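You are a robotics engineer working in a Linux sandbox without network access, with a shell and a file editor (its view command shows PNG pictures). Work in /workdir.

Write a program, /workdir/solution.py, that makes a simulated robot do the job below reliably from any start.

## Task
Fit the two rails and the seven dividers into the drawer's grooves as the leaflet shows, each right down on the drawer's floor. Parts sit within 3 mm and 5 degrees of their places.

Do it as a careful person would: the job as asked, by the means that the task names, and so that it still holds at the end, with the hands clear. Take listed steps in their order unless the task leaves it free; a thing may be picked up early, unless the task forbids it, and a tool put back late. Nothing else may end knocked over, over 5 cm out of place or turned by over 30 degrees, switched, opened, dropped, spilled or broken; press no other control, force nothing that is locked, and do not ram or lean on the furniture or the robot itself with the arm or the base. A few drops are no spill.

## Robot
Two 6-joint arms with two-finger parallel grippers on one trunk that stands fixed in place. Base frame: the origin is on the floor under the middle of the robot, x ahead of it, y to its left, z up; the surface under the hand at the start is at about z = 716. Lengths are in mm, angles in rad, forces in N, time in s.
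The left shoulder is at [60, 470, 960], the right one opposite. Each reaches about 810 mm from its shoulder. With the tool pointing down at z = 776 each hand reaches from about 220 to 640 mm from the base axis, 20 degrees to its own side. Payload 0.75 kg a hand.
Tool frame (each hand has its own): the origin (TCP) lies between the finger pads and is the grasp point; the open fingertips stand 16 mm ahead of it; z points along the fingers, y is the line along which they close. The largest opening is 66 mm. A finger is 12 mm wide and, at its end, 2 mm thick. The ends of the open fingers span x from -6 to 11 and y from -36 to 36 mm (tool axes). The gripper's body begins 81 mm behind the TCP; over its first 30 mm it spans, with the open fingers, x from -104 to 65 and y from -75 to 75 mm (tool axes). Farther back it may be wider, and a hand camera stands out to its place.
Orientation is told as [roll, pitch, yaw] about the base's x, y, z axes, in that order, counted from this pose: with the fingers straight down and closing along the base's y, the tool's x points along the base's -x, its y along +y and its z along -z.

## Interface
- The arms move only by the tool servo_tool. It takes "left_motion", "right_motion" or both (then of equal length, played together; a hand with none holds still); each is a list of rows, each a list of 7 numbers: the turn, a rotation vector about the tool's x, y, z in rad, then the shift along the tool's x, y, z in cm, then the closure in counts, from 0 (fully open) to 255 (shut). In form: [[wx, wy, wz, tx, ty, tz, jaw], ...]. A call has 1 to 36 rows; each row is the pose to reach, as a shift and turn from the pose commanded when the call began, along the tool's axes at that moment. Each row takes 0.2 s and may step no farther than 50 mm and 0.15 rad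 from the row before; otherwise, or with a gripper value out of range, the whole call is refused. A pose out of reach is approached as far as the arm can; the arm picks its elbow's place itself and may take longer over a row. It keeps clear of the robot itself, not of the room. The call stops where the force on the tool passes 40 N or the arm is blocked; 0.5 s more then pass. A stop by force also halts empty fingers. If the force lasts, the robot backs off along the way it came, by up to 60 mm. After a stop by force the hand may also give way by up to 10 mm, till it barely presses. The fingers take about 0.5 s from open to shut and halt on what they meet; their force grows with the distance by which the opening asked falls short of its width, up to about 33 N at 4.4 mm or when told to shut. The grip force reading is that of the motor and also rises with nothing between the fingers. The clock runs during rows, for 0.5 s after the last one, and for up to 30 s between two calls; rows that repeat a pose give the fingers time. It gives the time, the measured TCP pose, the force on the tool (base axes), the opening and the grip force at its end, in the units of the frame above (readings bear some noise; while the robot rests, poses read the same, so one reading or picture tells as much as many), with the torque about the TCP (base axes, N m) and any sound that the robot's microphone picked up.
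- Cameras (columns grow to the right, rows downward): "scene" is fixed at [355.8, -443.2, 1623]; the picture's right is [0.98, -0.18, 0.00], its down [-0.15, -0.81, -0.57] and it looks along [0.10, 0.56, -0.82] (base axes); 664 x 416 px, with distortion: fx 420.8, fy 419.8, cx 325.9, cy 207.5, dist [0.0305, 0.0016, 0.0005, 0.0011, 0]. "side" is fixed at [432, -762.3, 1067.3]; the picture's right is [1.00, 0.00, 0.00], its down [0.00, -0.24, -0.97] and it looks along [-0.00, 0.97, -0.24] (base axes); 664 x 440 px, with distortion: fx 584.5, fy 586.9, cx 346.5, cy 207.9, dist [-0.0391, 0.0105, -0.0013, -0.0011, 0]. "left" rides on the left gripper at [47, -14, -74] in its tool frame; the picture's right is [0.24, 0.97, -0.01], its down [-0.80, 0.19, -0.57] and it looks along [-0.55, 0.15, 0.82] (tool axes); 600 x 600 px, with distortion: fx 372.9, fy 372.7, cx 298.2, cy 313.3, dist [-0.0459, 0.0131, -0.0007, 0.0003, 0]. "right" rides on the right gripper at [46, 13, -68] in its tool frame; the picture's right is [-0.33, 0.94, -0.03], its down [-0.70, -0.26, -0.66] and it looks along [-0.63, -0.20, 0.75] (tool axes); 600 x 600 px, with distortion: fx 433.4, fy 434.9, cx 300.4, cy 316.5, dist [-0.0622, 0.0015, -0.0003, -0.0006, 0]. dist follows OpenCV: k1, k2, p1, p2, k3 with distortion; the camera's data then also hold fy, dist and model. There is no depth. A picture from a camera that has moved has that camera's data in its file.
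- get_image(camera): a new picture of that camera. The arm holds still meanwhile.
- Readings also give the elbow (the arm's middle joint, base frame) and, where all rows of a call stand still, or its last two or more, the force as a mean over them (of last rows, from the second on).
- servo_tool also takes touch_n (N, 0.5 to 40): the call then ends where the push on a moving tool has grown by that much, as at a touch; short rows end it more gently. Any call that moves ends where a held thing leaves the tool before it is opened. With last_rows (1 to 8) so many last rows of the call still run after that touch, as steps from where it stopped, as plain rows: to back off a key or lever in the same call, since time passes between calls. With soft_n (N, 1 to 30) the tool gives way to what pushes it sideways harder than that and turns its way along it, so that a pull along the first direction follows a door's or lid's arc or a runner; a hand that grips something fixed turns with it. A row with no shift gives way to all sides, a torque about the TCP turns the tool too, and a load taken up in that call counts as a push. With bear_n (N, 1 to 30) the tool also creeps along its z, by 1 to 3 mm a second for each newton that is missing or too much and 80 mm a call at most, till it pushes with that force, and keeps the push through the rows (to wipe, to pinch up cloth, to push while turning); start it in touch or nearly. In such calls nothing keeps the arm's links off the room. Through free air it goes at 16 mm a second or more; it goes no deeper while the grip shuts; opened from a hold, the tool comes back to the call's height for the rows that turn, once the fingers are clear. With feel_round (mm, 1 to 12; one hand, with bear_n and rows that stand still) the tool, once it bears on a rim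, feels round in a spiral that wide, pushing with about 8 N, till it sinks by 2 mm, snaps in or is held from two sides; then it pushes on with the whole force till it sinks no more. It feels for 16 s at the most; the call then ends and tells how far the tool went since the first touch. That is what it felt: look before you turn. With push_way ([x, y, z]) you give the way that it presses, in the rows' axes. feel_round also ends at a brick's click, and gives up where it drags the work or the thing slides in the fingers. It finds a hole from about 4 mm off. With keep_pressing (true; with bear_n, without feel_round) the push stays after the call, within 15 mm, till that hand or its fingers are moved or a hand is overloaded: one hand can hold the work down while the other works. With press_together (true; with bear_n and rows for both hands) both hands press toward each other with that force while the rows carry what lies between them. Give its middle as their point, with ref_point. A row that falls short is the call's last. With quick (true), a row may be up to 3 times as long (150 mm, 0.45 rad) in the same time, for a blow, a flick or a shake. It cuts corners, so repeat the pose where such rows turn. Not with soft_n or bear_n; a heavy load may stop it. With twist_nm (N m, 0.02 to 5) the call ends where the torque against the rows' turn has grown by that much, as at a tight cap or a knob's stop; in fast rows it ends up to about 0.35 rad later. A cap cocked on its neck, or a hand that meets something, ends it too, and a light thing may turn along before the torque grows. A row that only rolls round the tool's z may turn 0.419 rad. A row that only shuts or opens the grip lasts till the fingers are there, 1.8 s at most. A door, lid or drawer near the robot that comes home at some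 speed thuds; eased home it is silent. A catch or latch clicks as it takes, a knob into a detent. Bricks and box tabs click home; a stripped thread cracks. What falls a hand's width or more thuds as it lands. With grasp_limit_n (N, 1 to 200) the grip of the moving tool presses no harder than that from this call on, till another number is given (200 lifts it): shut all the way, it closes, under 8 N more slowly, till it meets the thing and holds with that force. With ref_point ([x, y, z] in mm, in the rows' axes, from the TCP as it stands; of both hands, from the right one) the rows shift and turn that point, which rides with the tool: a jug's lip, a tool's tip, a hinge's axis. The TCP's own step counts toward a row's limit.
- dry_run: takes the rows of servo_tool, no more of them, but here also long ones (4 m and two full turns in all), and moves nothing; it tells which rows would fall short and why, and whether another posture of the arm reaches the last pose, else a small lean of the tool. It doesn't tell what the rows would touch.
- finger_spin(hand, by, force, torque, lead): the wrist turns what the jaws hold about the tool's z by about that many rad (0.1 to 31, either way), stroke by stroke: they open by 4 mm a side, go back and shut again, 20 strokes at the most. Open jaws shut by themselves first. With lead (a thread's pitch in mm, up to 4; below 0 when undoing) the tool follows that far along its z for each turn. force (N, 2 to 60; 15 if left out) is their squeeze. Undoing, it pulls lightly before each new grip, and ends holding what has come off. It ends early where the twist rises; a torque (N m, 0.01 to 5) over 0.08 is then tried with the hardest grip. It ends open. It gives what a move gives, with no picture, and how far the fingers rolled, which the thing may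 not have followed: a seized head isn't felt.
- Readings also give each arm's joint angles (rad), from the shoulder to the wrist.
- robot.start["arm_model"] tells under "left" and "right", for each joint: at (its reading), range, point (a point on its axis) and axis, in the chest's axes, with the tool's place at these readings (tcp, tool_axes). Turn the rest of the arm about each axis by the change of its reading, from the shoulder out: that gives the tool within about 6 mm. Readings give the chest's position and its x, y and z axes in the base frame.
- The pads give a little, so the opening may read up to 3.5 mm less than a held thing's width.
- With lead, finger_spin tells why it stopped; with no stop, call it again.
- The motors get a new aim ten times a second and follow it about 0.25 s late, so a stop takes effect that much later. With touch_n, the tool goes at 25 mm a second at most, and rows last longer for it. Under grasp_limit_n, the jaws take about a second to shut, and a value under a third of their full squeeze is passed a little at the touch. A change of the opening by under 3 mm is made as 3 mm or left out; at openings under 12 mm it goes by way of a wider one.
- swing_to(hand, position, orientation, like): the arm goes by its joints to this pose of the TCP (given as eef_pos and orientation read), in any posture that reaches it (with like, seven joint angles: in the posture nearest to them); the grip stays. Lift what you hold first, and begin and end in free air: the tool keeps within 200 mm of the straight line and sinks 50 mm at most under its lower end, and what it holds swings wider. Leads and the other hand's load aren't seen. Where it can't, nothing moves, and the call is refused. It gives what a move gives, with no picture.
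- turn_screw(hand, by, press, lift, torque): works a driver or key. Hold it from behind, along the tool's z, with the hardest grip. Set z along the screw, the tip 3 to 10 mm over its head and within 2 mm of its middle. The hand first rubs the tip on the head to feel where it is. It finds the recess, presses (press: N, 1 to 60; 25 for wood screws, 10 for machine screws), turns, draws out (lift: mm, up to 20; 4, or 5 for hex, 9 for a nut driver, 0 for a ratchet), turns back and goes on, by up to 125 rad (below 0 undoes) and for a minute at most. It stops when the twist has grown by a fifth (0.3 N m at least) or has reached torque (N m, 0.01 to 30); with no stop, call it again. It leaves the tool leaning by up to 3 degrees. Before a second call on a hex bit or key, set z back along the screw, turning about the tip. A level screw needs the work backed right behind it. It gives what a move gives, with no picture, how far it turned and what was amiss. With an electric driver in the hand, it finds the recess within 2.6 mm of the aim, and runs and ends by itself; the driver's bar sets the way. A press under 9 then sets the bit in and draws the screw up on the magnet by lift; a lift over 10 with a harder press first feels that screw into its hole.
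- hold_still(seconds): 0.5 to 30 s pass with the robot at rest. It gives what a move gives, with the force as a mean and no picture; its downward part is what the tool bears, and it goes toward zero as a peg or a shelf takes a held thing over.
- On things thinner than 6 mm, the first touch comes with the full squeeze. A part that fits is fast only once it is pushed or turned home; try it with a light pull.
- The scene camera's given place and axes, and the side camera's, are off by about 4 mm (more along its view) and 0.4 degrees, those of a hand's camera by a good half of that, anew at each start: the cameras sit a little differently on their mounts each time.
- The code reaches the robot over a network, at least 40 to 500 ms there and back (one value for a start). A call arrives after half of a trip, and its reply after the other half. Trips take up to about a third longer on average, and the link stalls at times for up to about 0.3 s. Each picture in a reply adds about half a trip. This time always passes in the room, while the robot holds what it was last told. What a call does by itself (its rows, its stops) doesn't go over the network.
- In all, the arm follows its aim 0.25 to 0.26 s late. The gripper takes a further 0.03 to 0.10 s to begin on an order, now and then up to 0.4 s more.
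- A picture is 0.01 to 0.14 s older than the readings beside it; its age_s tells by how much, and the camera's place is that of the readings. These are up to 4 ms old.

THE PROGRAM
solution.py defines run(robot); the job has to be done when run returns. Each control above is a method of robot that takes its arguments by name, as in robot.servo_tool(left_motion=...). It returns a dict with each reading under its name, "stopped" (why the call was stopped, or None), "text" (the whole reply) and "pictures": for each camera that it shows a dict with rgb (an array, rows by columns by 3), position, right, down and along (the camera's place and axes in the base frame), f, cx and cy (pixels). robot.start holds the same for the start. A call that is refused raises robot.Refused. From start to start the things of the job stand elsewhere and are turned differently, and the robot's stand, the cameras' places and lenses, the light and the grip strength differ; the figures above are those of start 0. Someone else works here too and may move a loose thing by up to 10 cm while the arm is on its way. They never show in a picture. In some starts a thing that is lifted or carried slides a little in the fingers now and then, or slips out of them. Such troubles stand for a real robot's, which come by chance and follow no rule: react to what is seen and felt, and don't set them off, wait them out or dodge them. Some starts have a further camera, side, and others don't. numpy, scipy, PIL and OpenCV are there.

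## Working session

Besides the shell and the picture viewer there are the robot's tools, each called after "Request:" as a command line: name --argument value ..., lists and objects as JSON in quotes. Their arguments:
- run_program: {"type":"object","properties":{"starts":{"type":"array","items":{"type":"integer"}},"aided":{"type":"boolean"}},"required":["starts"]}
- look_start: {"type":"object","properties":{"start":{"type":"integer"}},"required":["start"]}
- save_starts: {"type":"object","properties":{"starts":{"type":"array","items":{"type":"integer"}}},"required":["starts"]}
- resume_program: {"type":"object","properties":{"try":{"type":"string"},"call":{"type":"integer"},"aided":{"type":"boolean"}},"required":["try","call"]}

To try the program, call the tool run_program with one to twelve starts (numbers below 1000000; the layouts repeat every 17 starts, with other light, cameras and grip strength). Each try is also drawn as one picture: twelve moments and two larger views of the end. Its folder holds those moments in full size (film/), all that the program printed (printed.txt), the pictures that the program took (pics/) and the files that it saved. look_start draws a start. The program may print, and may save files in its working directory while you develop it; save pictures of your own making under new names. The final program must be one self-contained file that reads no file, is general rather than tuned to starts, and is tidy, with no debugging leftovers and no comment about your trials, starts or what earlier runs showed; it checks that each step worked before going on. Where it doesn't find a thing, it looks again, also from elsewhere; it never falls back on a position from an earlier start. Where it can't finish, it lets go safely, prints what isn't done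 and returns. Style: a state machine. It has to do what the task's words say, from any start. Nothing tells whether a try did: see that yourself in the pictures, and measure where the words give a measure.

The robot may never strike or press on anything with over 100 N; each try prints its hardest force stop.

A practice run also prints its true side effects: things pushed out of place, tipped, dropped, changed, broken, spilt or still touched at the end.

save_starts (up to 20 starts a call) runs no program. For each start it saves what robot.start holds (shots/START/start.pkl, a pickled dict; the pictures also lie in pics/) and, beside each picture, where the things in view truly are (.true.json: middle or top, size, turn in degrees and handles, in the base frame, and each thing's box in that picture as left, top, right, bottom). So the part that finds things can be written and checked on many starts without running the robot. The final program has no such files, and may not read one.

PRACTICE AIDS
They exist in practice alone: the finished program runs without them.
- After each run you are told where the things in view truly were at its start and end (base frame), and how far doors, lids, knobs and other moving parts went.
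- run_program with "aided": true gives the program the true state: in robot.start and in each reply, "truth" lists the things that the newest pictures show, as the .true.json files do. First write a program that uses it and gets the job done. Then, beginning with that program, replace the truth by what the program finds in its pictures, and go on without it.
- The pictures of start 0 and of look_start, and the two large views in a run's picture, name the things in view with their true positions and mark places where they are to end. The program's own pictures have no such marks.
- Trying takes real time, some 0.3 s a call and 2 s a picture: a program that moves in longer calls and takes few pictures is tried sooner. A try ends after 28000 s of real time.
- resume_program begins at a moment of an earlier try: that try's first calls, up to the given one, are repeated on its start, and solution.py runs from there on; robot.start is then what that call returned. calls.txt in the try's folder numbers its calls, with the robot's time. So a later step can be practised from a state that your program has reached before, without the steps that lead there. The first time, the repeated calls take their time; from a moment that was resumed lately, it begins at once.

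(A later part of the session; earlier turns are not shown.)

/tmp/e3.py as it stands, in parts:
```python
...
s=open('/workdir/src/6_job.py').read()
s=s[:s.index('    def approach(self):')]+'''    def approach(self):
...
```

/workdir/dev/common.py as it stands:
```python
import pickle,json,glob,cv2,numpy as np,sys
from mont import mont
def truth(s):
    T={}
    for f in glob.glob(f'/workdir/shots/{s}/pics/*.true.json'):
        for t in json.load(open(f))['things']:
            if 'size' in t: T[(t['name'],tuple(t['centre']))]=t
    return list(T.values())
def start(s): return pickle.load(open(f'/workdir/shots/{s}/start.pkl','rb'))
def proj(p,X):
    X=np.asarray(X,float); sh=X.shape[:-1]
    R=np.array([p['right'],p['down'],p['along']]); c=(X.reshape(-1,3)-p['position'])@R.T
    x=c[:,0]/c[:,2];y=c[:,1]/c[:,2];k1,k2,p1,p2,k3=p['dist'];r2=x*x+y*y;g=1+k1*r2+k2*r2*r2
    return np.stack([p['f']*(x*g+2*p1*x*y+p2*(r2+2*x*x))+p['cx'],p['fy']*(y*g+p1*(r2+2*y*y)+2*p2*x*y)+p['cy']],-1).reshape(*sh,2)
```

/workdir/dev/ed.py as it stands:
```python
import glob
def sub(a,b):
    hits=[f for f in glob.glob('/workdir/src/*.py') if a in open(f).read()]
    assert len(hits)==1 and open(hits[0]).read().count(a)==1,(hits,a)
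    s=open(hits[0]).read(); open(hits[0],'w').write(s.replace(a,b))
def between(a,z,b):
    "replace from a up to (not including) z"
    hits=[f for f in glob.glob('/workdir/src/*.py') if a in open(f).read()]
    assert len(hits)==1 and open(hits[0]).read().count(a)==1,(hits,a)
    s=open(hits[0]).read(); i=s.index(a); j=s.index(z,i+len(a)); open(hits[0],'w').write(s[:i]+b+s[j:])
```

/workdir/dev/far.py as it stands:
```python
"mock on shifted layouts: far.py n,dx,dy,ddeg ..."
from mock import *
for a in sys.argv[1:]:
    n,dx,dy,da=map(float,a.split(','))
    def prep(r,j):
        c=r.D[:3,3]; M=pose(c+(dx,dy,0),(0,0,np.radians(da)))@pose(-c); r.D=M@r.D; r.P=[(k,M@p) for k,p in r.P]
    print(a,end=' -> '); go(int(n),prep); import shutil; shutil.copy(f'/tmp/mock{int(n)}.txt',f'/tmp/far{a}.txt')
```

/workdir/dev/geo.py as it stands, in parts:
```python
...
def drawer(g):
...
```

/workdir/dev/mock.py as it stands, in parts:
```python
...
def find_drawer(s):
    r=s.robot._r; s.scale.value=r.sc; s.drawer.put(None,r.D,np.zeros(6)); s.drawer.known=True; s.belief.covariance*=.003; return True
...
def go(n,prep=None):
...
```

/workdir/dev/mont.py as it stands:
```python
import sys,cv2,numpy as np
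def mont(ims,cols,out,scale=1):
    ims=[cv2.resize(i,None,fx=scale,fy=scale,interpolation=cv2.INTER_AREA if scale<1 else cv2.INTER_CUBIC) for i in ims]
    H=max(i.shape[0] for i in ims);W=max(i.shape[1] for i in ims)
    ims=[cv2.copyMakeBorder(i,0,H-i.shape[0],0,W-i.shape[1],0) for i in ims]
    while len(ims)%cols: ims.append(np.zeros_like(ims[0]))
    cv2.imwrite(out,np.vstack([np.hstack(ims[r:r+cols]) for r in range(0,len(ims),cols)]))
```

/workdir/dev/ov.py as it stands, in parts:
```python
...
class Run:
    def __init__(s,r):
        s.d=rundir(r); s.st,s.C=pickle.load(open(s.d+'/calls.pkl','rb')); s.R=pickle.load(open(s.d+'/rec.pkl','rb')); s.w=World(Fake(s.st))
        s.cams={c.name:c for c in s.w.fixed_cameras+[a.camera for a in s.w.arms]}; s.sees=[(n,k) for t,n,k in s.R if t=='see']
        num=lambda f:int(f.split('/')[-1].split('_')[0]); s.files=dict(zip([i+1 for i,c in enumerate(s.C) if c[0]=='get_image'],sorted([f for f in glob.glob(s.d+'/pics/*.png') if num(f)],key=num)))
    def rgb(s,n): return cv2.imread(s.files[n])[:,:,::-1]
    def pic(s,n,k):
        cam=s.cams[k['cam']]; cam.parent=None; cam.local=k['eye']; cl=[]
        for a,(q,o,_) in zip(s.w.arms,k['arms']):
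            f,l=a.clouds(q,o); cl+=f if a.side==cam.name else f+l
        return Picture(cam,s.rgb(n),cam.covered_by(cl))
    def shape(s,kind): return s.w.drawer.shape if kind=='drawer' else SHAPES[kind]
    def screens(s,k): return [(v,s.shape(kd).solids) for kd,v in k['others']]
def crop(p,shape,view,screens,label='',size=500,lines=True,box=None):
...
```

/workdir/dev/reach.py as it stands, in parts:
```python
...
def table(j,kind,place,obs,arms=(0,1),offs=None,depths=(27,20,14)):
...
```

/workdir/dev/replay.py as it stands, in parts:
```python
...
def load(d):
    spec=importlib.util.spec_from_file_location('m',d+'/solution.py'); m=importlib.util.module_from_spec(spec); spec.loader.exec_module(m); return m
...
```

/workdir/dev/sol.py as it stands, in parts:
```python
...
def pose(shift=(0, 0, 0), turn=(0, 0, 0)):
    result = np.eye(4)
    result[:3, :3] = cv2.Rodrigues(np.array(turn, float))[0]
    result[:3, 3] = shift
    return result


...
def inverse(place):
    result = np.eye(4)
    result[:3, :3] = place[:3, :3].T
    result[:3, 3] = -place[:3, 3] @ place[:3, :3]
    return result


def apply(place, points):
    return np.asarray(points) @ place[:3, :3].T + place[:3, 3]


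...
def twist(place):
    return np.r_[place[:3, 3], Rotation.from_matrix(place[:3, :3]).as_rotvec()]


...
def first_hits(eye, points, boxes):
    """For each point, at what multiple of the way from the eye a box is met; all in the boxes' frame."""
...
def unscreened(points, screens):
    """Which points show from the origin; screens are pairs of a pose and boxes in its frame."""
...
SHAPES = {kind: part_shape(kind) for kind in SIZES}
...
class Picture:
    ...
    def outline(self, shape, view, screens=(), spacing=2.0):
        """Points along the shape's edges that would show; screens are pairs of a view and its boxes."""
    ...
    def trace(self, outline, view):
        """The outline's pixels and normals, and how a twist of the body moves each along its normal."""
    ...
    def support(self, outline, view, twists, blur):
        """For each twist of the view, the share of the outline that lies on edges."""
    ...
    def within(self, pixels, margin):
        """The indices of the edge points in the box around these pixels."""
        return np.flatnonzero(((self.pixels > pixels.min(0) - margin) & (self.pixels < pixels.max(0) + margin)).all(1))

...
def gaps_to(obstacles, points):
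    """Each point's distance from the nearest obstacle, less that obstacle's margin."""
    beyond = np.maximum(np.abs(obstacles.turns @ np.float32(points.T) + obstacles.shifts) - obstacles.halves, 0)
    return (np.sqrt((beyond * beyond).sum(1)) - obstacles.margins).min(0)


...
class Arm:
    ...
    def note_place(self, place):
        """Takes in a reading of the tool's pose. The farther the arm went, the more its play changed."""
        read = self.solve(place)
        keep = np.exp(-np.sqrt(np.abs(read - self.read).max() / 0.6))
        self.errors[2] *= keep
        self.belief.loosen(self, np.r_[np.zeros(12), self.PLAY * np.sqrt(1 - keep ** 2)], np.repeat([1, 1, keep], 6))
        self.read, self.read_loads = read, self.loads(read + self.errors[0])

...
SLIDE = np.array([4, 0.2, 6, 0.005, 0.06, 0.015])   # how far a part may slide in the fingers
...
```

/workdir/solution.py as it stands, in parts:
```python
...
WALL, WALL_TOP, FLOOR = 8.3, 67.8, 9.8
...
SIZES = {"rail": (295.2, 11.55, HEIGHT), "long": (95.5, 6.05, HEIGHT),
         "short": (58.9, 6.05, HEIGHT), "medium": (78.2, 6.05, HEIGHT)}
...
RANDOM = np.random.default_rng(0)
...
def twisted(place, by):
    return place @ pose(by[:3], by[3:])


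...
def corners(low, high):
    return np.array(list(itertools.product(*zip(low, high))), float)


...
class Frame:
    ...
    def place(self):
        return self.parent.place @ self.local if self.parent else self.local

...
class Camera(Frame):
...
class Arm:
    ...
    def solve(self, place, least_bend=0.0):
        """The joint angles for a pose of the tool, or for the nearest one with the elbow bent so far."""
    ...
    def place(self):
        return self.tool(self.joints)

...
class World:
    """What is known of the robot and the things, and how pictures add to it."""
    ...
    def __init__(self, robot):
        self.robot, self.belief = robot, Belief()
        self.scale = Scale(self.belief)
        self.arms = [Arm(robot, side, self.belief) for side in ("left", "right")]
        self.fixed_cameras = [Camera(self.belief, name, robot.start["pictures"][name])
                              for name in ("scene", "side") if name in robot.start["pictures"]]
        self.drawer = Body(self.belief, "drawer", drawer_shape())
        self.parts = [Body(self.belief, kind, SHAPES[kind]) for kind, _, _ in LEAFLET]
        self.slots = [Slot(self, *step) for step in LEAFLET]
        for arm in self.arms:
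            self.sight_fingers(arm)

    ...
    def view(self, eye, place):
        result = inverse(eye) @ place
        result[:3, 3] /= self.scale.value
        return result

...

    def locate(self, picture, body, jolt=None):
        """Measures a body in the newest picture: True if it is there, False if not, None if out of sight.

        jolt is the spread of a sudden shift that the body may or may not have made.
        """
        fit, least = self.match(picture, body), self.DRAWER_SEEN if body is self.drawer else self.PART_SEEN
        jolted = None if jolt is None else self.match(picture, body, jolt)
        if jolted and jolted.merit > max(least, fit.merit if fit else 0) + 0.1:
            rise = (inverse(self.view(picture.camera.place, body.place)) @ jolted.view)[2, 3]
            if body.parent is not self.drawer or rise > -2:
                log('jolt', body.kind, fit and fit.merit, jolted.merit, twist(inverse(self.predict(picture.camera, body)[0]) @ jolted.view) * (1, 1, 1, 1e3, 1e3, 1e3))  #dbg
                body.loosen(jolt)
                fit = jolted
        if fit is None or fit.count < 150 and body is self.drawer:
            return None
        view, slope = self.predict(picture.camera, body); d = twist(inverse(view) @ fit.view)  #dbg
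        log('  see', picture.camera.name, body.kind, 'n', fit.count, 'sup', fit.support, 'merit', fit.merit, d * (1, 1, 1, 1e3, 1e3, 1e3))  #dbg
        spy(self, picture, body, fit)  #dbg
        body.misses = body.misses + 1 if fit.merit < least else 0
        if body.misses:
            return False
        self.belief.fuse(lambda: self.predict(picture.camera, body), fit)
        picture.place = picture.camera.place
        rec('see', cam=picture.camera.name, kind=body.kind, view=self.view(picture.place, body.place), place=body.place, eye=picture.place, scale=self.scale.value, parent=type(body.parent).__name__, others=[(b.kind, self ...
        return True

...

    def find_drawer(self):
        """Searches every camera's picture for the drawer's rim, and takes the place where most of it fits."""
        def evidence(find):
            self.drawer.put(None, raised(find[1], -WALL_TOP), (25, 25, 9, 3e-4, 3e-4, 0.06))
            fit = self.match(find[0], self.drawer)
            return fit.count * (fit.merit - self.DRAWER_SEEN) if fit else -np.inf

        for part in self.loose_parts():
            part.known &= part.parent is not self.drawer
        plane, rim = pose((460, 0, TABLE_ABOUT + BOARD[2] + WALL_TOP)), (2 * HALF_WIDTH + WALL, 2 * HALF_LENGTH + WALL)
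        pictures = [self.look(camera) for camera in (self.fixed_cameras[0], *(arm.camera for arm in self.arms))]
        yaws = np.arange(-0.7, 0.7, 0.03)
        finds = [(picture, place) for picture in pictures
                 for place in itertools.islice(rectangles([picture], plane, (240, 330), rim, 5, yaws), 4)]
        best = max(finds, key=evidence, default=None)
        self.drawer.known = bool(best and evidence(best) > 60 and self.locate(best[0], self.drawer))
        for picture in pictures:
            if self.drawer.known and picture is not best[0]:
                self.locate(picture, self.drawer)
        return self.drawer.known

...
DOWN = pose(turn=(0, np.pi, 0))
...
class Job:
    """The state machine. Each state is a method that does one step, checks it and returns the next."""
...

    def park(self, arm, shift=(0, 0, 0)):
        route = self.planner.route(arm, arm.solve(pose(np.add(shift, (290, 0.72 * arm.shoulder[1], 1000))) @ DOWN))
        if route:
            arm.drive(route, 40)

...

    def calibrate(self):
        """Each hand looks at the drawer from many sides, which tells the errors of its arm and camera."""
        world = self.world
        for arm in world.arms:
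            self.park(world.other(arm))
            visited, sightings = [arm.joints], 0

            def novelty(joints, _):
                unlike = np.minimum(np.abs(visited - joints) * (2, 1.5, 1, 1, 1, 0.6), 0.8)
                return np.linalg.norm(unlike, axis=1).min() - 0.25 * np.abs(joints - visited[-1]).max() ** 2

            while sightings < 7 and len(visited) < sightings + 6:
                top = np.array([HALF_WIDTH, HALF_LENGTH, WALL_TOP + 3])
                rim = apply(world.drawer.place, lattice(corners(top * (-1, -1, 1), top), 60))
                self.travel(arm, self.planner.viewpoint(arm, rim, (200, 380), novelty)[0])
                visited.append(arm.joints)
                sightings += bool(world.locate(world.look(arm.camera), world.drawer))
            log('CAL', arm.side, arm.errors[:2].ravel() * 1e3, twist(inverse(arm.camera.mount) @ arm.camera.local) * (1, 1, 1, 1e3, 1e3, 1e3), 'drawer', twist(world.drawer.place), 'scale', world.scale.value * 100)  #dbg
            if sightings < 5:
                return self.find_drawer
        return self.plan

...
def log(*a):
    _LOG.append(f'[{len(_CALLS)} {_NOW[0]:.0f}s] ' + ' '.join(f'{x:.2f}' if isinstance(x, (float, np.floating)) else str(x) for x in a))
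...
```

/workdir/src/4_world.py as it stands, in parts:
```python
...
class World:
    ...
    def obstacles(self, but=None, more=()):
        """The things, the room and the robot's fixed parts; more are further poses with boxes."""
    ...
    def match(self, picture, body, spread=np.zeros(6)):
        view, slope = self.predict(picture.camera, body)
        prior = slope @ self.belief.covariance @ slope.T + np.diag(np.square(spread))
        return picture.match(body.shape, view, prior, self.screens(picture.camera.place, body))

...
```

```bash
cd /workdir && rm -f view/a.png && ./py - <<'E'
from ov import *
from mont import mont
r=Run('017_9')
ims=[r.rgb(n)[:,:,::-1].copy() for n in (181,196,197)]
ims[0]=cv2.resize(ims[0],None,fx=.7,fy=.7,interpolation=cv2.INTER_AREA); ims[2]=cv2.resize(ims[2],None,fx=.7,fy=.7,interpolation=cv2.INTER_AREA)
mont(ims,3,'view/a.png')
E
```

```text
(no output)
```

View /workdir/view/a.png

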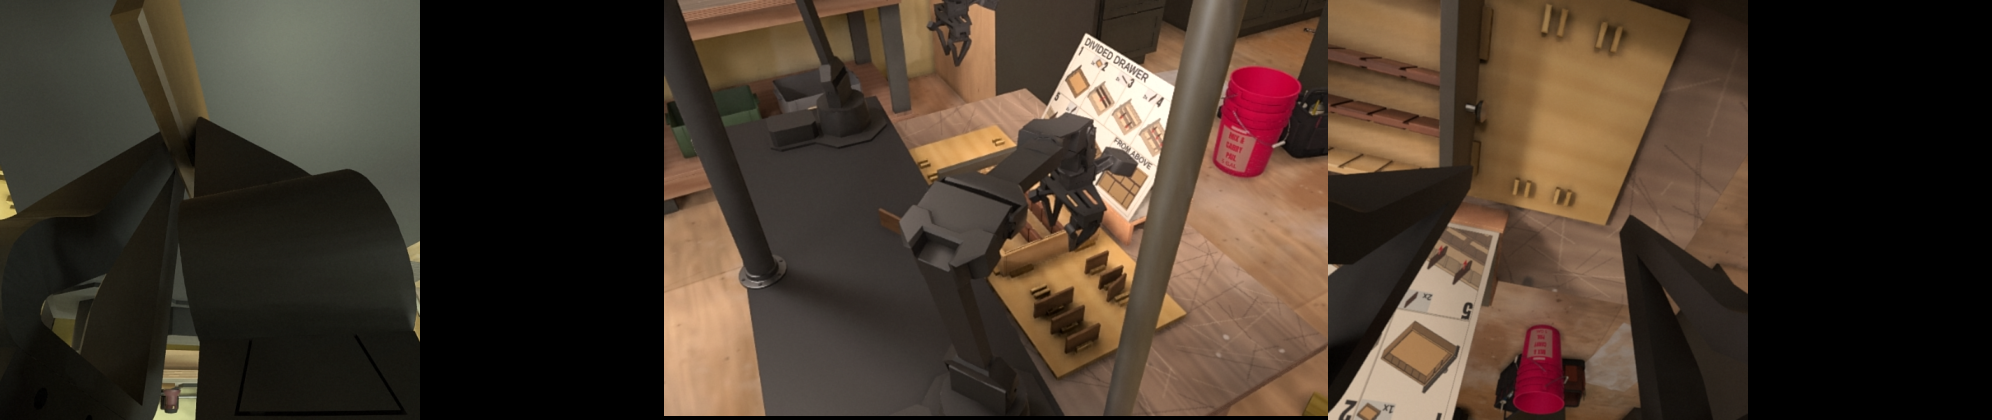

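```bash
cd /workdir && rm -f view/a.png && ./py - <<'E'
from ov import *
from mont import mont
r=Run('017_9')
k=[k for n,k in r.sees if n==179 and k['kind']=='long'][0]
ims=[]
for n in (179,181,184):
    p=r.pic(n,k); ims.append(crop(p,SHAPES['long'],k['view'],[],str(n),450))
mont(ims,3,'view/a.png')
for n in (174,177,178,180,182): print(n, r.C[n-1][0], r.C[n-1][2].get('right_grip_width'))
E
grep -h -A1 "STATE set_down" runs/01[2467]*/log.txt | grep " see " | awk '{print $11}' | sort -n | head -12 | tr '\n' ' '
```

```text
174 servo_tool 4.7
177 servo_tool 4.7
178 get_image None
180 servo_tool 4.7
182 servo_tool 4.7
-0.61 0.02 0.38 0.40 0.42 0.42 0.43 0.43 0.46 0.46 0.47 0.48 
```

View /workdir/view/a.png

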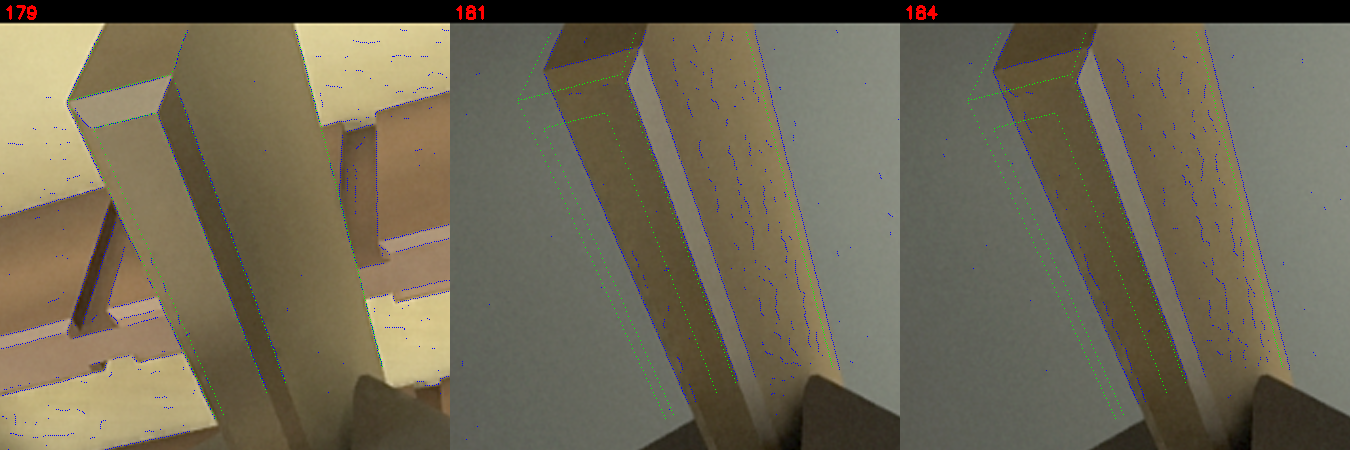

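```bash
cd /workdir && cat > dev/cl.py <<'E'
"clutter measures for true sightings and for absent parts"
from ov import *
def strengths(p,shape,view,screens):
    o=p.outline(shape,view,screens)
    if len(o.points)<40: return None
    pixels,back=p.trace(o,view)[0],inverse(view); st=p.within(pixels,0); st=st[cKDTree(pixels).query(p.pixels[st])[0]>3]
    sup=p.support(o,view,np.zeros((1,6)),1.2)[0]
    if not len(st): return sup,np.zeros(0),1
    rays=p.camera.rays(p.pixels[st]); d=first_hits(back[:3,3],apply(back,rays),shape.solids); h=np.isfinite(d); st,sp=st[h],rays[h]*d[h,None]
    c=unscreened(sp,screens)&(apply(back,sp)[:,2]>-10); return sup,p.strength[st][c],2*o.weight.sum()
T=[];F=[]; rng=np.random.default_rng(0)
for name in sys.argv[2:]:
    r=Run(name); S=[(n,k) for n,k in r.sees if k['kind']!='drawer']
    for i in rng.permutation(len(S))[:45]:
        n,k=S[i]; p=r.pic(n,k); sh=SHAPES[k['kind']]; sc=r.screens(k); x=strengths(p,sh,k['view'],sc)
        if x: T.append(x)
        v=k['view']@pose((rng.uniform(-20,20),rng.choice([-1,1])*rng.uniform(10,25),rng.uniform(0,25)))
        f=p.match(sh,v,np.diag(np.square(SLIDE+(0,1,0,0,0,0))),sc)
        x=f and strengths(p,sh,f.view,sc)
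        if x: F.append(x)
pickle.dump((T,F),open(sys.argv[1],'wb'))
E
(./py dev/cl.py /tmp/c0.pkl 017_9 014_150 014_151 014_152 014_153 014_154 014_155 & ./py dev/cl.py /tmp/c1.pkl 014_156 014_157 014_158 014_159 014_160 014_163 017_2; wait); ./py - <<'E'
from ov import *
a,b=[pickle.load(open(f'/tmp/c{i}.pkl','rb')) for i in (0,1)]; T,F=a[0]+b[0],a[1]+b[1]
r=Run('017_9'); k=[k for n,k in r.sees if n==179 and k['kind']=='long'][0]; p=r.pic(181,k)
f=p.match(SHAPES['long'],k['view'],np.diag(SLIDE**2)); print('181 jolted',f.support,f.merit,twist(inverse(k['view'])@f.view))
sys.argv=['x','/tmp/c2.pkl']; import cl; G=cl.strengths(p,SHAPES['long'],f.view,[]); print(np.percentile(G[1],[10,50,90]))
for nm,g in (('sq*.7',lambda s:.7*s**2),('p4',lambda s:s**4),('p4*1.2',lambda s:1.2*s**4),('ramp.5',lambda s:1.6*np.maximum(s-.5,0)),('ramp.45',lambda s:1.4*np.maximum(s-.45,0)),('none',lambda s:0*s)):
    m=lambda x:x[0]-g(x[1]).sum()/x[2]
    t,ff=np.array([m(x) for x in T]),np.array([m(x) for x in F])
    print(nm,len(t),len(ff),'true pct',np.percentile(t,[1,5,25,50]),'false pct',np.percentile(ff,[50,90,95,99]),'false>.24',round((ff>.24).mean(),3),'>.34',round((ff>.34).mean(),3),'grain case',round(m(G),2))
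E
```

```text
Traceback (most recent call last):
  File "<stdin>", line 4, in <module>
AttributeError: 'NoneType' object has no attribute 'support'
```

```bash
cd /workdir && ./py - <<'E'
from ov import *
a,b=[pickle.load(open(f'/tmp/c{i}.pkl','rb')) for i in (0,1)]; T,F=a[0]+b[0],a[1]+b[1]
for nm,g in (('sq*.7',lambda s:.7*s**2),('p4',lambda s:s**4),('p4*1.2',lambda s:1.2*s**4),('ramp.5',lambda s:1.6*np.maximum(s-.5,0)),('none',lambda s:0*s)):
    m=lambda x:x[0]-g(x[1]).sum()/x[2]
    t,ff=np.array([m(x) for x in T]),np.array([m(x) for x in F])
    print(nm,len(t),len(ff),'true pct',np.percentile(t,[1,5,25,50]),'false pct',np.percentile(ff,[50,90,95,99]),'false>.24',round((ff>.24).mean(),3),'>.34',round((ff>.34).mean(),3))
E
```

```text
sq*.7 624 532 true pct [0.29 0.36 0.51 0.61] false pct [0.16 0.47 0.6  0.72] false>.24 0.329 >.34 0.224
p4 624 532 true pct [0.3  0.38 0.53 0.62] false pct [0.18 0.49 0.61 0.72] false>.24 0.38 >.34 0.248
p4*1.2 624 532 true pct [0.3  0.37 0.52 0.62] false pct [0.17 0.48 0.6  0.72] false>.24 0.353 >.34 0.237
ramp.5 624 532 true pct [0.3  0.37 0.53 0.62] false pct [0.18 0.48 0.6  0.72] false>.24 0.363 >.34 0.242
none 624 532 true pct [0.32 0.41 0.56 0.65] false pct [0.33 0.57 0.67 0.75] false>.24 0.664 >.34 0.476
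```

```bash
cd /workdir && ./py - <<'E'
from ed import *
between('''    def find_drawer(self):
        """Looks for the drawer: first''','''    def calibrate(self):''','''    def find_drawer(self):
        """Looks for the drawer: first as the arms stand, then with each hand in turn high over the table."""
        world, tries = self.world, self.tries(self.find_drawer)
        if tries > 1 or self.slot:
            self.park(world.arms[tries % 2], (270, 480, 1000))
            self.park(world.arms[1 - tries % 2], RANDOM.uniform((260, 70, 1040), (330, 170, 1070)))
        return self.calibrate if world.find_drawer() else self.find_drawer

''')
sub('''    def park(self, arm, shift=(0, 0, 0)):
        route = self.planner.route(arm, arm.solve(pose(np.add(shift, (290, 0.72 * arm.shoulder[1], 1000))) @ DOWN))
''','''    def park(self, arm, spot=(290, 340, 1000)):
        """Draws the arm back to a spot on its own side, if it has a route there."""
        route = self.planner.route(arm, arm.solve(pose(np.multiply(spot, (1, np.sign(arm.shoulder[1]), 1))) @ DOWN))
''')
sub('''        self.fixed_cameras = [Camera(self.belief, name, robot.start["pictures"][name])
                              for name in ("scene", "side") if name in robot.start["pictures"]]
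''','''        self.scene_camera = Camera(self.belief, "scene", robot.start["pictures"]["scene"])
''')
sub('''(self.fixed_cameras[0], *''','''(self.scene_camera, *''')
sub('''            rise = (inverse(self.view(picture.camera.place, body.place)) @ jolted.view)[2, 3]
            if body.parent is not self.drawer or rise > -2:
''','''            if not self.sinks(picture.camera.place, body, jolted.view):
''')
sub('''    def locate(self, picture, body, jolt=None):''','''    def sinks(self, eye, part, view):
        """Whether a part in this view would have sunk into the drawer's floor or into what it stood on."""
        half, back = np.array(SIZES[part.kind]) / 2, inverse(self.view(eye, self.drawer.place))
        before, after = (apply(back @ seen, corners(-half, half))[:, 2].min()
                         for seen in (self.view(eye, part.place), view))
        return after < min(before, FLOOR) - 2.5

    def locate(self, picture, body, jolt=None):''')
sub('''        jolt is the spread of a sudden shift that the body may or may not have made.''','''        jolt is the spread of a sudden shift that a part may or may not have made.''')
E
sed -i 's/s.w.fixed_cameras+/[s.w.scene_camera]+/' dev/ov.py
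cat > dev/faults3.py <<'E'


# ---- development: first two drawer searches fail, later a falsified drawer place
_N = Counter(); _plan, _carry, _find = Job.plan, Job.carry, World.find_drawer
def find(self):
    ok = _find(self); _N['f'] += 1; log('INJECT find', _N['f'], ok, self.drawer.place[:3, 3])
    if _N['f'] < 3: self.drawer.known = False; return False
    return ok
def plan(self):
    return self.finish if sum(s.checked for s in self.world.slots) == 3 else _plan(self)
def carry(self):
    if self.slot.kind == 'long' and not _N['b']: _N['b'] = 1; self.world.drawer.local = twisted(self.world.drawer.local, np.array((30, -45, 0, 0, 0, -0.03)))
    return _carry(self)
Job.plan, Job.carry, World.find_drawer = plan, carry, find
E
./build && ./py dev/mock.py 9 && cat dev/faults3.py >> solution.py && ./py -m py_compile solution.py && echo ok; awk 'length > 120 && !/#dbg/ {print FILENAME": "FNR": "length}' src/*.py
```

```text
1816 solution.py
9: All parts are fitted.
   704 s cpu 30 r2l0.07 r1l0.07 l2r0.14 l5r0.04 s1r1.54D s1l0.02 s3r0.33 s5r0.02 m2r1.57D m2l0.02 m4r0.14
ok
```

Request:
run_program --starts '[9,0,13,14]' --aided true

```text
start 9: the program ran to its end; ended at 607 s after 207 calls; force stops 0; side effects: none; picture: runs/018_start9/film.png
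truly, at the start (base frame, mm): grooved rail middle [351.0, 292.0, 754.0], turned -176.0 degrees; grooved rail middle [341.0, 369.0, 754.0], turned 169.0 degrees; long divider middle [305.0, -195.0, 754.0], turned 94.0 degrees; long divider middle [308.0, -246.0, 754.0], turned 94.0 degrees; short divider middle [448.0, -186.0, 754.0], turned 94.0 degrees; short divider middle [452.0, -236.0, 754.0], turned 94.0 degrees; short divider middle [447.0, -266.0, 754.0], turned 111.0 degrees; medium divider middle [311.0, -297.0, 754.0], turned 94.0 degrees; medium divider middle [315.0, -348.0, 754.0], turned 94.0 degrees; cutlery drawer middle [367.0, 59.0, 777.0], turned -86.0 degrees; drawer job board middle [368.0, 37.0, 730.0], turned -86.0 degrees; drawer leaflet middle [640.0, 81.0, 920.0], turned -86.0 degrees; drawer leaflet riser middle [642.0, 81.0, 752.0], turned -86.0 degrees
truly, at the end (base frame, mm): grooved rail middle [351.0, 292.0, 754.0], turned -176.0 degrees; grooved rail middle [341.0, 369.0, 754.0], turned 169.0 degrees; long divider middle [305.0, -195.0, 754.0], turned 94.0 degrees; long divider middle [308.0, -246.0, 754.0], turned 94.0 degrees; short divider middle [448.0, -186.0, 754.0], turned 94.0 degrees; short divider middle [452.0, -236.0, 754.0], turned 94.0 degrees; short divider middle [447.0, -266.0, 754.0], turned 111.0 degrees; medium divider middle [311.0, -297.0, 754.0], turned 94.0 degrees; medium divider middle [315.0, -348.0, 754.0], turned 94.0 degrees; work light switch middle [117.0, -668.0, 1064.0], turned to 25.0 degrees (shut -25.0, open 25.0); work light battery middle [43.0, -760.0, 1032.0], turned -40.0 degrees; cutlery drawer middle [367.0, 59.0, 777.0], turned -86.0 degrees; work light middle [130.0, -652.0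, 886.0], turned -40.0 degrees; drawer job board middle [368.0, 37.0, 730.0], turned -86.0 degrees; drawer leaflet middle [640.0, 81.0, 920.0], turned -86.0 degrees
truly, parts that move: work light switch turns from -25 (shut) to 25 (open) degrees: 25 at the start, 25 to 25 on the way, 25 at the end
the right arm has no clear route
the right arm has no clear route
the right arm has no clear route
the right arm has no clear route
the right arm has no clear route
the right arm has no clear route
the right arm has no clear route
Not done: rail 2, rail 1, long divider in groove 2, long divider in groove 5, short divider in groove 1, short divider in groove 3, short divider in groove 5, medium divider in groove 2, medium divider in groove 4

start 0: the program ran to its end; ended at 970 s after 366 calls; force stops 0; side effects: none; picture: runs/018_start0/film.png
truly, at the start (base frame, mm): grooved rail middle [419.0, 415.0, 754.0], turned -167.0 degrees; grooved rail middle [403.0, 485.0, 754.0], turned -167.0 degrees; long divider middle [452.0, -91.0, 754.0], turned 103.0 degrees; long divider middle [453.0, -127.0, 754.0], turned 113.0 degrees; short divider middle [598.0, -57.0, 754.0], turned 103.0 degrees; short divider middle [610.0, -109.0, 754.0], turned 103.0 degrees; short divider middle [627.0, -183.0, 754.0], turned 110.0 degrees; medium divider middle [476.0, -194.0, 754.0], turned 103.0 degrees; medium divider middle [479.0, -224.0, 754.0], turned 112.0 degrees; cutlery drawer middle [474.0, 179.0, 778.0], turned -77.0 degrees; drawer job board middle [479.0, 157.0, 729.0], turned -77.0 degrees
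truly, at the end (base frame, mm): grooved rail middle [519.0, 166.0, 764.0], turned -77.0 degrees; grooved rail middle [456.0, 151.0, 764.0], turned 103.0 degrees; long divider middle [452.0, -91.0, 754.0], turned 103.0 degrees; long divider middle [395.0, 186.0, 764.0], turned -77.0 degrees; short divider middle [598.0, -57.0, 754.0], turned 103.0 degrees; short divider middle [610.0, -109.0, 754.0], turned 103.0 degrees; short divider middle [627.0, -183.0, 754.0], turned 110.0 degrees; medium divider middle [476.0, -194.0, 754.0], turned 103.0 degrees; medium divider middle [479.0, -224.0, 754.0], turned 112.0 degrees; cutlery drawer middle [474.0, 179.0, 778.0], turned -77.0 degrees; work light middle [355.0, -561.0, 884.0], turned -31.0 degrees; drawer job board middle [479.0, 157.0, 729.0], turned -77.0 degrees
truly, parts that move: work light switch turns from -25 (shut) to 25 (open) degrees: 25 at the start, 25 to 25 on the way, 25 at the end; work light battery release button slides from 0 (shut) to 3 (open) mm: -0 at the start, -0 to -0 on the way, -0 at the end
the right arm has no clear route
the right arm has no clear route
the right arm has no clear route
the right arm has no clear route
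the right arm has no clear route
Not done: long divider in groove 5, short divider in groove 1, short divider in groove 3, short divider in groove 5, medium divider in groove 2, medium divider in groove 4

start 13: the program ran to its end; ended at 570 s after 207 calls; force stops 0; side effects: none; picture: runs/018_start13/film.png
truly, at the start (base frame, mm): grooved rail middle [350.0, 344.0, 764.0], turned 162.0 degrees; grooved rail middle [373.0, 410.0, 764.0], turned -20.0 degrees; long divider middle [254.0, -173.0, 764.0], turned 88.0 degrees; long divider middle [252.0, -227.0, 764.0], turned 88.0 degrees; short divider middle [398.0, -202.0, 764.0], turned 71.0 degrees; short divider middle [404.0, -232.0, 764.0], turned 88.0 degrees; short divider middle [397.0, -308.0, 764.0], turned 105.0 degrees; medium divider middle [248.0, -301.0, 764.0], turned 88.0 degrees; medium divider middle [248.0, -334.0, 764.0], turned 88.0 degrees; cutlery drawer middle [347.0, 87.0, 788.0], turned -92.0 degrees; drawer job board middle [346.0, 64.0, 738.0], turned -92.0 degrees; drawer leaflet middle [618.0, 54.0, 927.0], turned -92.0 degrees; drawer leaflet riser middle [619.0, 54.0, 760.0], turned -92.0 degrees
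truly, at the end (base frame, mm): grooved rail middle [350.0, 344.0, 764.0], turned 162.0 degrees; grooved rail middle [373.0, 410.0, 764.0], turned -20.0 degrees; long divider middle [254.0, -173.0, 764.0], turned 88.0 degrees; long divider middle [252.0, -227.0, 764.0], turned 88.0 degrees; short divider middle [398.0, -202.0, 764.0], turned 71.0 degrees; short divider middle [404.0, -232.0, 764.0], turned 88.0 degrees; short divider middle [397.0, -308.0, 764.0], turned 105.0 degrees; medium divider middle [248.0, -301.0, 764.0], turned 88.0 degrees; medium divider middle [248.0, -334.0, 764.0], turned 88.0 degrees; cutlery drawer middle [347.0, 87.0, 788.0], turned -92.0 degrees; drawer job board middle [346.0, 64.0, 738.0], turned -92.0 degrees; work light battery middle [-60.0, -695.0, 1040.0], turned -46.0 degrees; work light battery release button middle [-108.0, -659.0, 1040.0], slid to -0.0 (shut 0.0, open 3.0); work light middle [38.0, -597.0, 894.0], turned -46.0 degrees
truly, parts that move: work light battery release button slides from 0 (shut) to 3 (open) mm: -0 at the start, -0 to -0 on the way, -0 at the end; work light switch turns from -25 (shut) to 25 (open) degrees: 25 at the start, 25 to 25 on the way, 25 at the end
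the right arm has no clear route
the right arm has no clear route
the right arm has no clear route
the right arm has no clear route
the right arm has no clear route
the right arm has no clear route
the right arm has no clear route
Not done: rail 2, rail 1, long divider in groove 2, long divider in groove 5, short divider in groove 1, short divider in groove 3, short divider in groove 5, medium divider in groove 2, medium divider in groove 4

start 14: the program ran to its end; ended at 778 s after 329 calls; force stops 0; side effects: none; picture: runs/018_start14/film.png
truly, at the start (base frame, mm): grooved rail middle [633.0, 227.0, 756.0], turned 167.0 degrees; grooved rail middle [650.0, 299.0, 756.0], turned 167.0 degrees; long divider middle [413.0, -268.0, 756.0], turned 82.0 degrees; long divider middle [419.0, -306.0, 756.0], turned 77.0 degrees; short divider middle [581.0, -289.0, 756.0], turned 77.0 degrees; short divider middle [567.0, -319.0, 756.0], turned 77.0 degrees; short divider middle [577.0, -375.0, 756.0], turned 87.0 degrees; medium divider middle [412.0, -342.0, 756.0], turned 71.0 degrees; medium divider middle [379.0, -390.0, 756.0], turned 81.0 degrees; cutlery drawer middle [575.0, -15.0, 780.0], turned -103.0 degrees; drawer job board middle [570.0, -37.0, 730.0], turned -103.0 degrees; work light switch middle [121.0, -636.0, 1063.0], turned to 25.0 degrees (shut -25.0, open 25.0); work light middle [139.0, -625.0, 885.0], turned -57.0 degrees
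truly, at the end (base frame, mm): grooved rail middle [546.0, -31.0, 765.0], turned 77.0 degrees; grooved rail middle [611.0, -46.0, 765.0], turned 77.0 degrees; long divider middle [413.0, -268.0, 756.0], turned 82.0 degrees; long divider middle [507.0, 28.0, 765.0], turned -103.0 degrees; short divider middle [581.0, -289.0, 756.0], turned 77.0 degrees; short divider middle [567.0, -319.0, 756.0], turned 77.0 degrees; short divider middle [577.0, -375.0, 756.0], turned 87.0 degrees; medium divider middle [412.0, -342.0, 756.0], turned 71.0 degrees; medium divider middle [379.0, -390.0, 756.0], turned 81.0 degrees; work light switch middle [121.0, -636.0, 1063.0], turned to 25.0 degrees (shut -25.0, open 25.0); work light middle [139.0, -625.0, 885.0], turned -57.0 degrees
truly, parts that move: work light switch turns from -25 (shut) to 25 (open) degrees: 25 at the start, 25 to 25 on the way, 25 at the end; work light battery release button slides from 0 (shut) to 3 (open) mm: -0 at the start, -0 to -0 on the way, -0 at the end
Not done: long divider in groove 5, short divider in groove 1, short divider in groove 3, short divider in groove 5, medium divider in groove 2, medium divider in groove 4
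```

```bash
cd /workdir && for s in 9 0 13 14; do echo == $s; grep -h "INJECT find" runs/018_start$s/log.txt | sed 's/  */ /g;s/INJECT find//' | cut -c1-60 | head -16 | tr '\n' ';'; echo; done; ./lg 18 9 10 40 | cut -c1-150 | head -20; grep -h -B3 "INJECT find" runs/018_start*/log.txt | grep " see " | awk '{n[$4]++; s[$4]+=$11; c[$4]+=$7} END{for(k in n) print k,n[k],s[k]/n[k],c[k]/n[k]}'
```

```text
== 9
[3 0s]  1 True [368.7 38.75 726.3 ];[12 28s]  2 True [367.03 41.44 732.43];[17 49s]  3 True [370.09 38.38 732.25];[40 111s]  4 False [ 326.22 -277.07 729.5 ];[45 129s]  5 True [366.32 34.84 729.26];[68 191s]  6 False [ 317.43 -167.42 729.5 ];[73 211s]  7 True [365.32 34.79 730.61];[96 274s]  8 False [ 317.43 -167.42 729.5 ];[101 292s]  9 True [365.72 35.25 730.62];[126 366s]  10 False [ 321.43 -217.26 729.5 ];[131 384s]  11 True [365.55 35.58 730.17];[154 447s]  12 False [ 317.43 -167.42 729.5 ];[159 466s]  13 True [365.67 35.68 730.17];[182 527s]  14 False [ 325.82 -272.09 729.5 ];[187 546s]  15 True [365.67 35.16 730.42];
== 0
[3 0s]  1 True [481.76 155.83 729.18];[12 28s]  2 True [478.82 155.7 729.99];[17 49s]  3 True [479.12 155.65 729.71];[40 111s]  4 True [479.11 155.57 727.58];[63 174s]  5 True [478.28 154.41 729.35];[86 236s]  6 True [478.76 154.36 729.45];[109 300s]  7 True [478.32 154.47 729.8 ];[133 372s]  8 True [478.28 155.42 728.93];[295 783s]  9 True [479.07 156.39 730.34];
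== 13
[3 0s]  1 True [356.87 64.02 733.89];[12 26s]  2 False [610.17 13.51 729.5 ];[17 46s]  3 True [356.21 63.43 731.7 ];[40 103s]  4 False [347.55 47.49 729.5 ];[45 120s]  5 True [354.77 64.27 739.7 ];[68 185s]  6 False [347.55 47.49 729.5 ];[73 203s]  7 True [354.11 63.9 739.04];[96 264s]  8 False [352.77 83.86 729.5 ];[101 281s]  9 True [353.55 63.59 738.48];[126 342s]  10 False [347.55 47.49 729.5 ];[131 359s]  11 True [354.52 63.4 738.99];[154 419s]  12 False [347.55 47.49 729.5 ];[159 438s]  13 True [353.41 63.18 738.68];[182 494s]  14 False [347.55 47.49 729.5 ];[187 512s]  15 True [353.58 63.39 738.67];
== 14
[3 0s]  1 True [567.57 -36.41 729.83];[12 29s]  2 True [567.69 -38.37 728.24];[17 48s]  3 True [569.22 -39.73 725.73];[254 590s]  4 True [569.71 -39.33 727.13];
[12 28s] INJECT find 2 True [367.03 41.44 732.43]
[12 28s] STATE find_drawer None
[17 49s] INJECT find 3 True [370.09 38.38 732.25]
[17 49s] STATE calibrate None
[31 96s] CAL left [-2.72 1.53 3.63 -1.33 -4.72 0.53 0. -0.04 -0.33 -3.03 2.52 -0.53] [-1.88 0.78 -4.45 2.08 -0.52 -1.67] drawer [366.64 34.79 729.59 -
[33 103s] TROUBLE the right arm has no clear route
[33 103s] STATE back_off None
[36 108s] STATE find_drawer None
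[40 111s] INJECT find 4 False [ 326.22 -277.07 729.5 ]
[40 111s] STATE find_drawer None
left 29 0.626552 2170.45
scene 30 0.48 1450.8
right 8 0.6275 994.125
```

```bash
cd /workdir && ./py - <<'E'
from ed import *
sub('''            self.park(world.arms[tries % 2], (270, 480, 1000))
''','''            self.park(world.arms[tries % 2])
''')
sub('''    """Each point's distance from the nearest obstacle, less that obstacle's margin."""
    beyond = np.maximum(np.abs(obstacles.turns @ np.float32(points.T) + obstacles.shifts) - obstacles.halves, 0)
    return (np.sqrt((beyond * beyond).sum(1)) - obstacles.margins).min(0)
''','''    """Each point's signed distance from the nearest obstacle, less that obstacle's margin."""
    offsets = np.abs(obstacles.turns @ np.float32(points.T) + obstacles.shifts) - obstacles.halves
    beyond = np.maximum(offsets, 0)
    return (np.sqrt((beyond * beyond).sum(1)) + np.minimum(offsets.max(1), 0) - obstacles.margins).min(0)
''')
E
./build; cat > /tmp/t.py <<'E'
from mock import *
def prep(r,j):
    a=j.world.arms[1]; r.aim['right']=pose((270,-480,1000))@DOWN; a.note_place(r.aim['right'])
go(9,prep); go(13,prep)
E
(./py - < /tmp/t.py > /tmp/m0.txt 2>&1 & ./py dev/far.py 11,-70,30,3 14,0,0,0 > /tmp/m1.txt 2>&1; wait); cat /tmp/m0.txt /tmp/m1.txt | cut -c1-220; grep -B6 -m1 "no clear route" "/tmp/far11,-70,30,3.txt" | sed 's/  */ /g' | cut -c1-170
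```

```text
1817 solution.py
9: All parts are fitted.
   708 s cpu 41 r2l0.07 r1l0.07 l2r0.14 l5r0.04 s1r1.54D s1l0.02 s3r0.33 s5r0.02 m2r1.57D m2l0.02 m4r0.14
13: All parts are fitted.
   733 s cpu 47 r2l0.05 r1l0.05 l2r1.55D l2l0.02 l5r0.05 s1r1.55D s1l0.02 s3r0.48 s5r0.02 m2r1.65D m2l0.02 m4r0.17
11,-70,30,3 -> 11: All parts are fitted.
   764 s cpu 60 r2l0.08 r1l0.09 l2l0.36 l5r0.24 s1r1.73D s1l0.04 s3r1.57D s3l0.02 s5r1.65s8 m2r1.54D m2l0.03 m4r1.52D m4l0.01
14,0,0,0 -> 14: All parts are fitted.
   784 s cpu 44 r2l2.50D r2r0.92 r1l1.89D r1r0.29 l2r1.72D l2l0.19 l5r0.02 s1r2.39D s1l0.88 s3r2.78s24 s5r0.10 m2r6.30D m2l4.77s36 m4r3.43s28
```

```bash
cd /workdir && ./build && grep -c INJECT solution.py; cp -r src dev/src_019
```

```text
1817 solution.py
0
```

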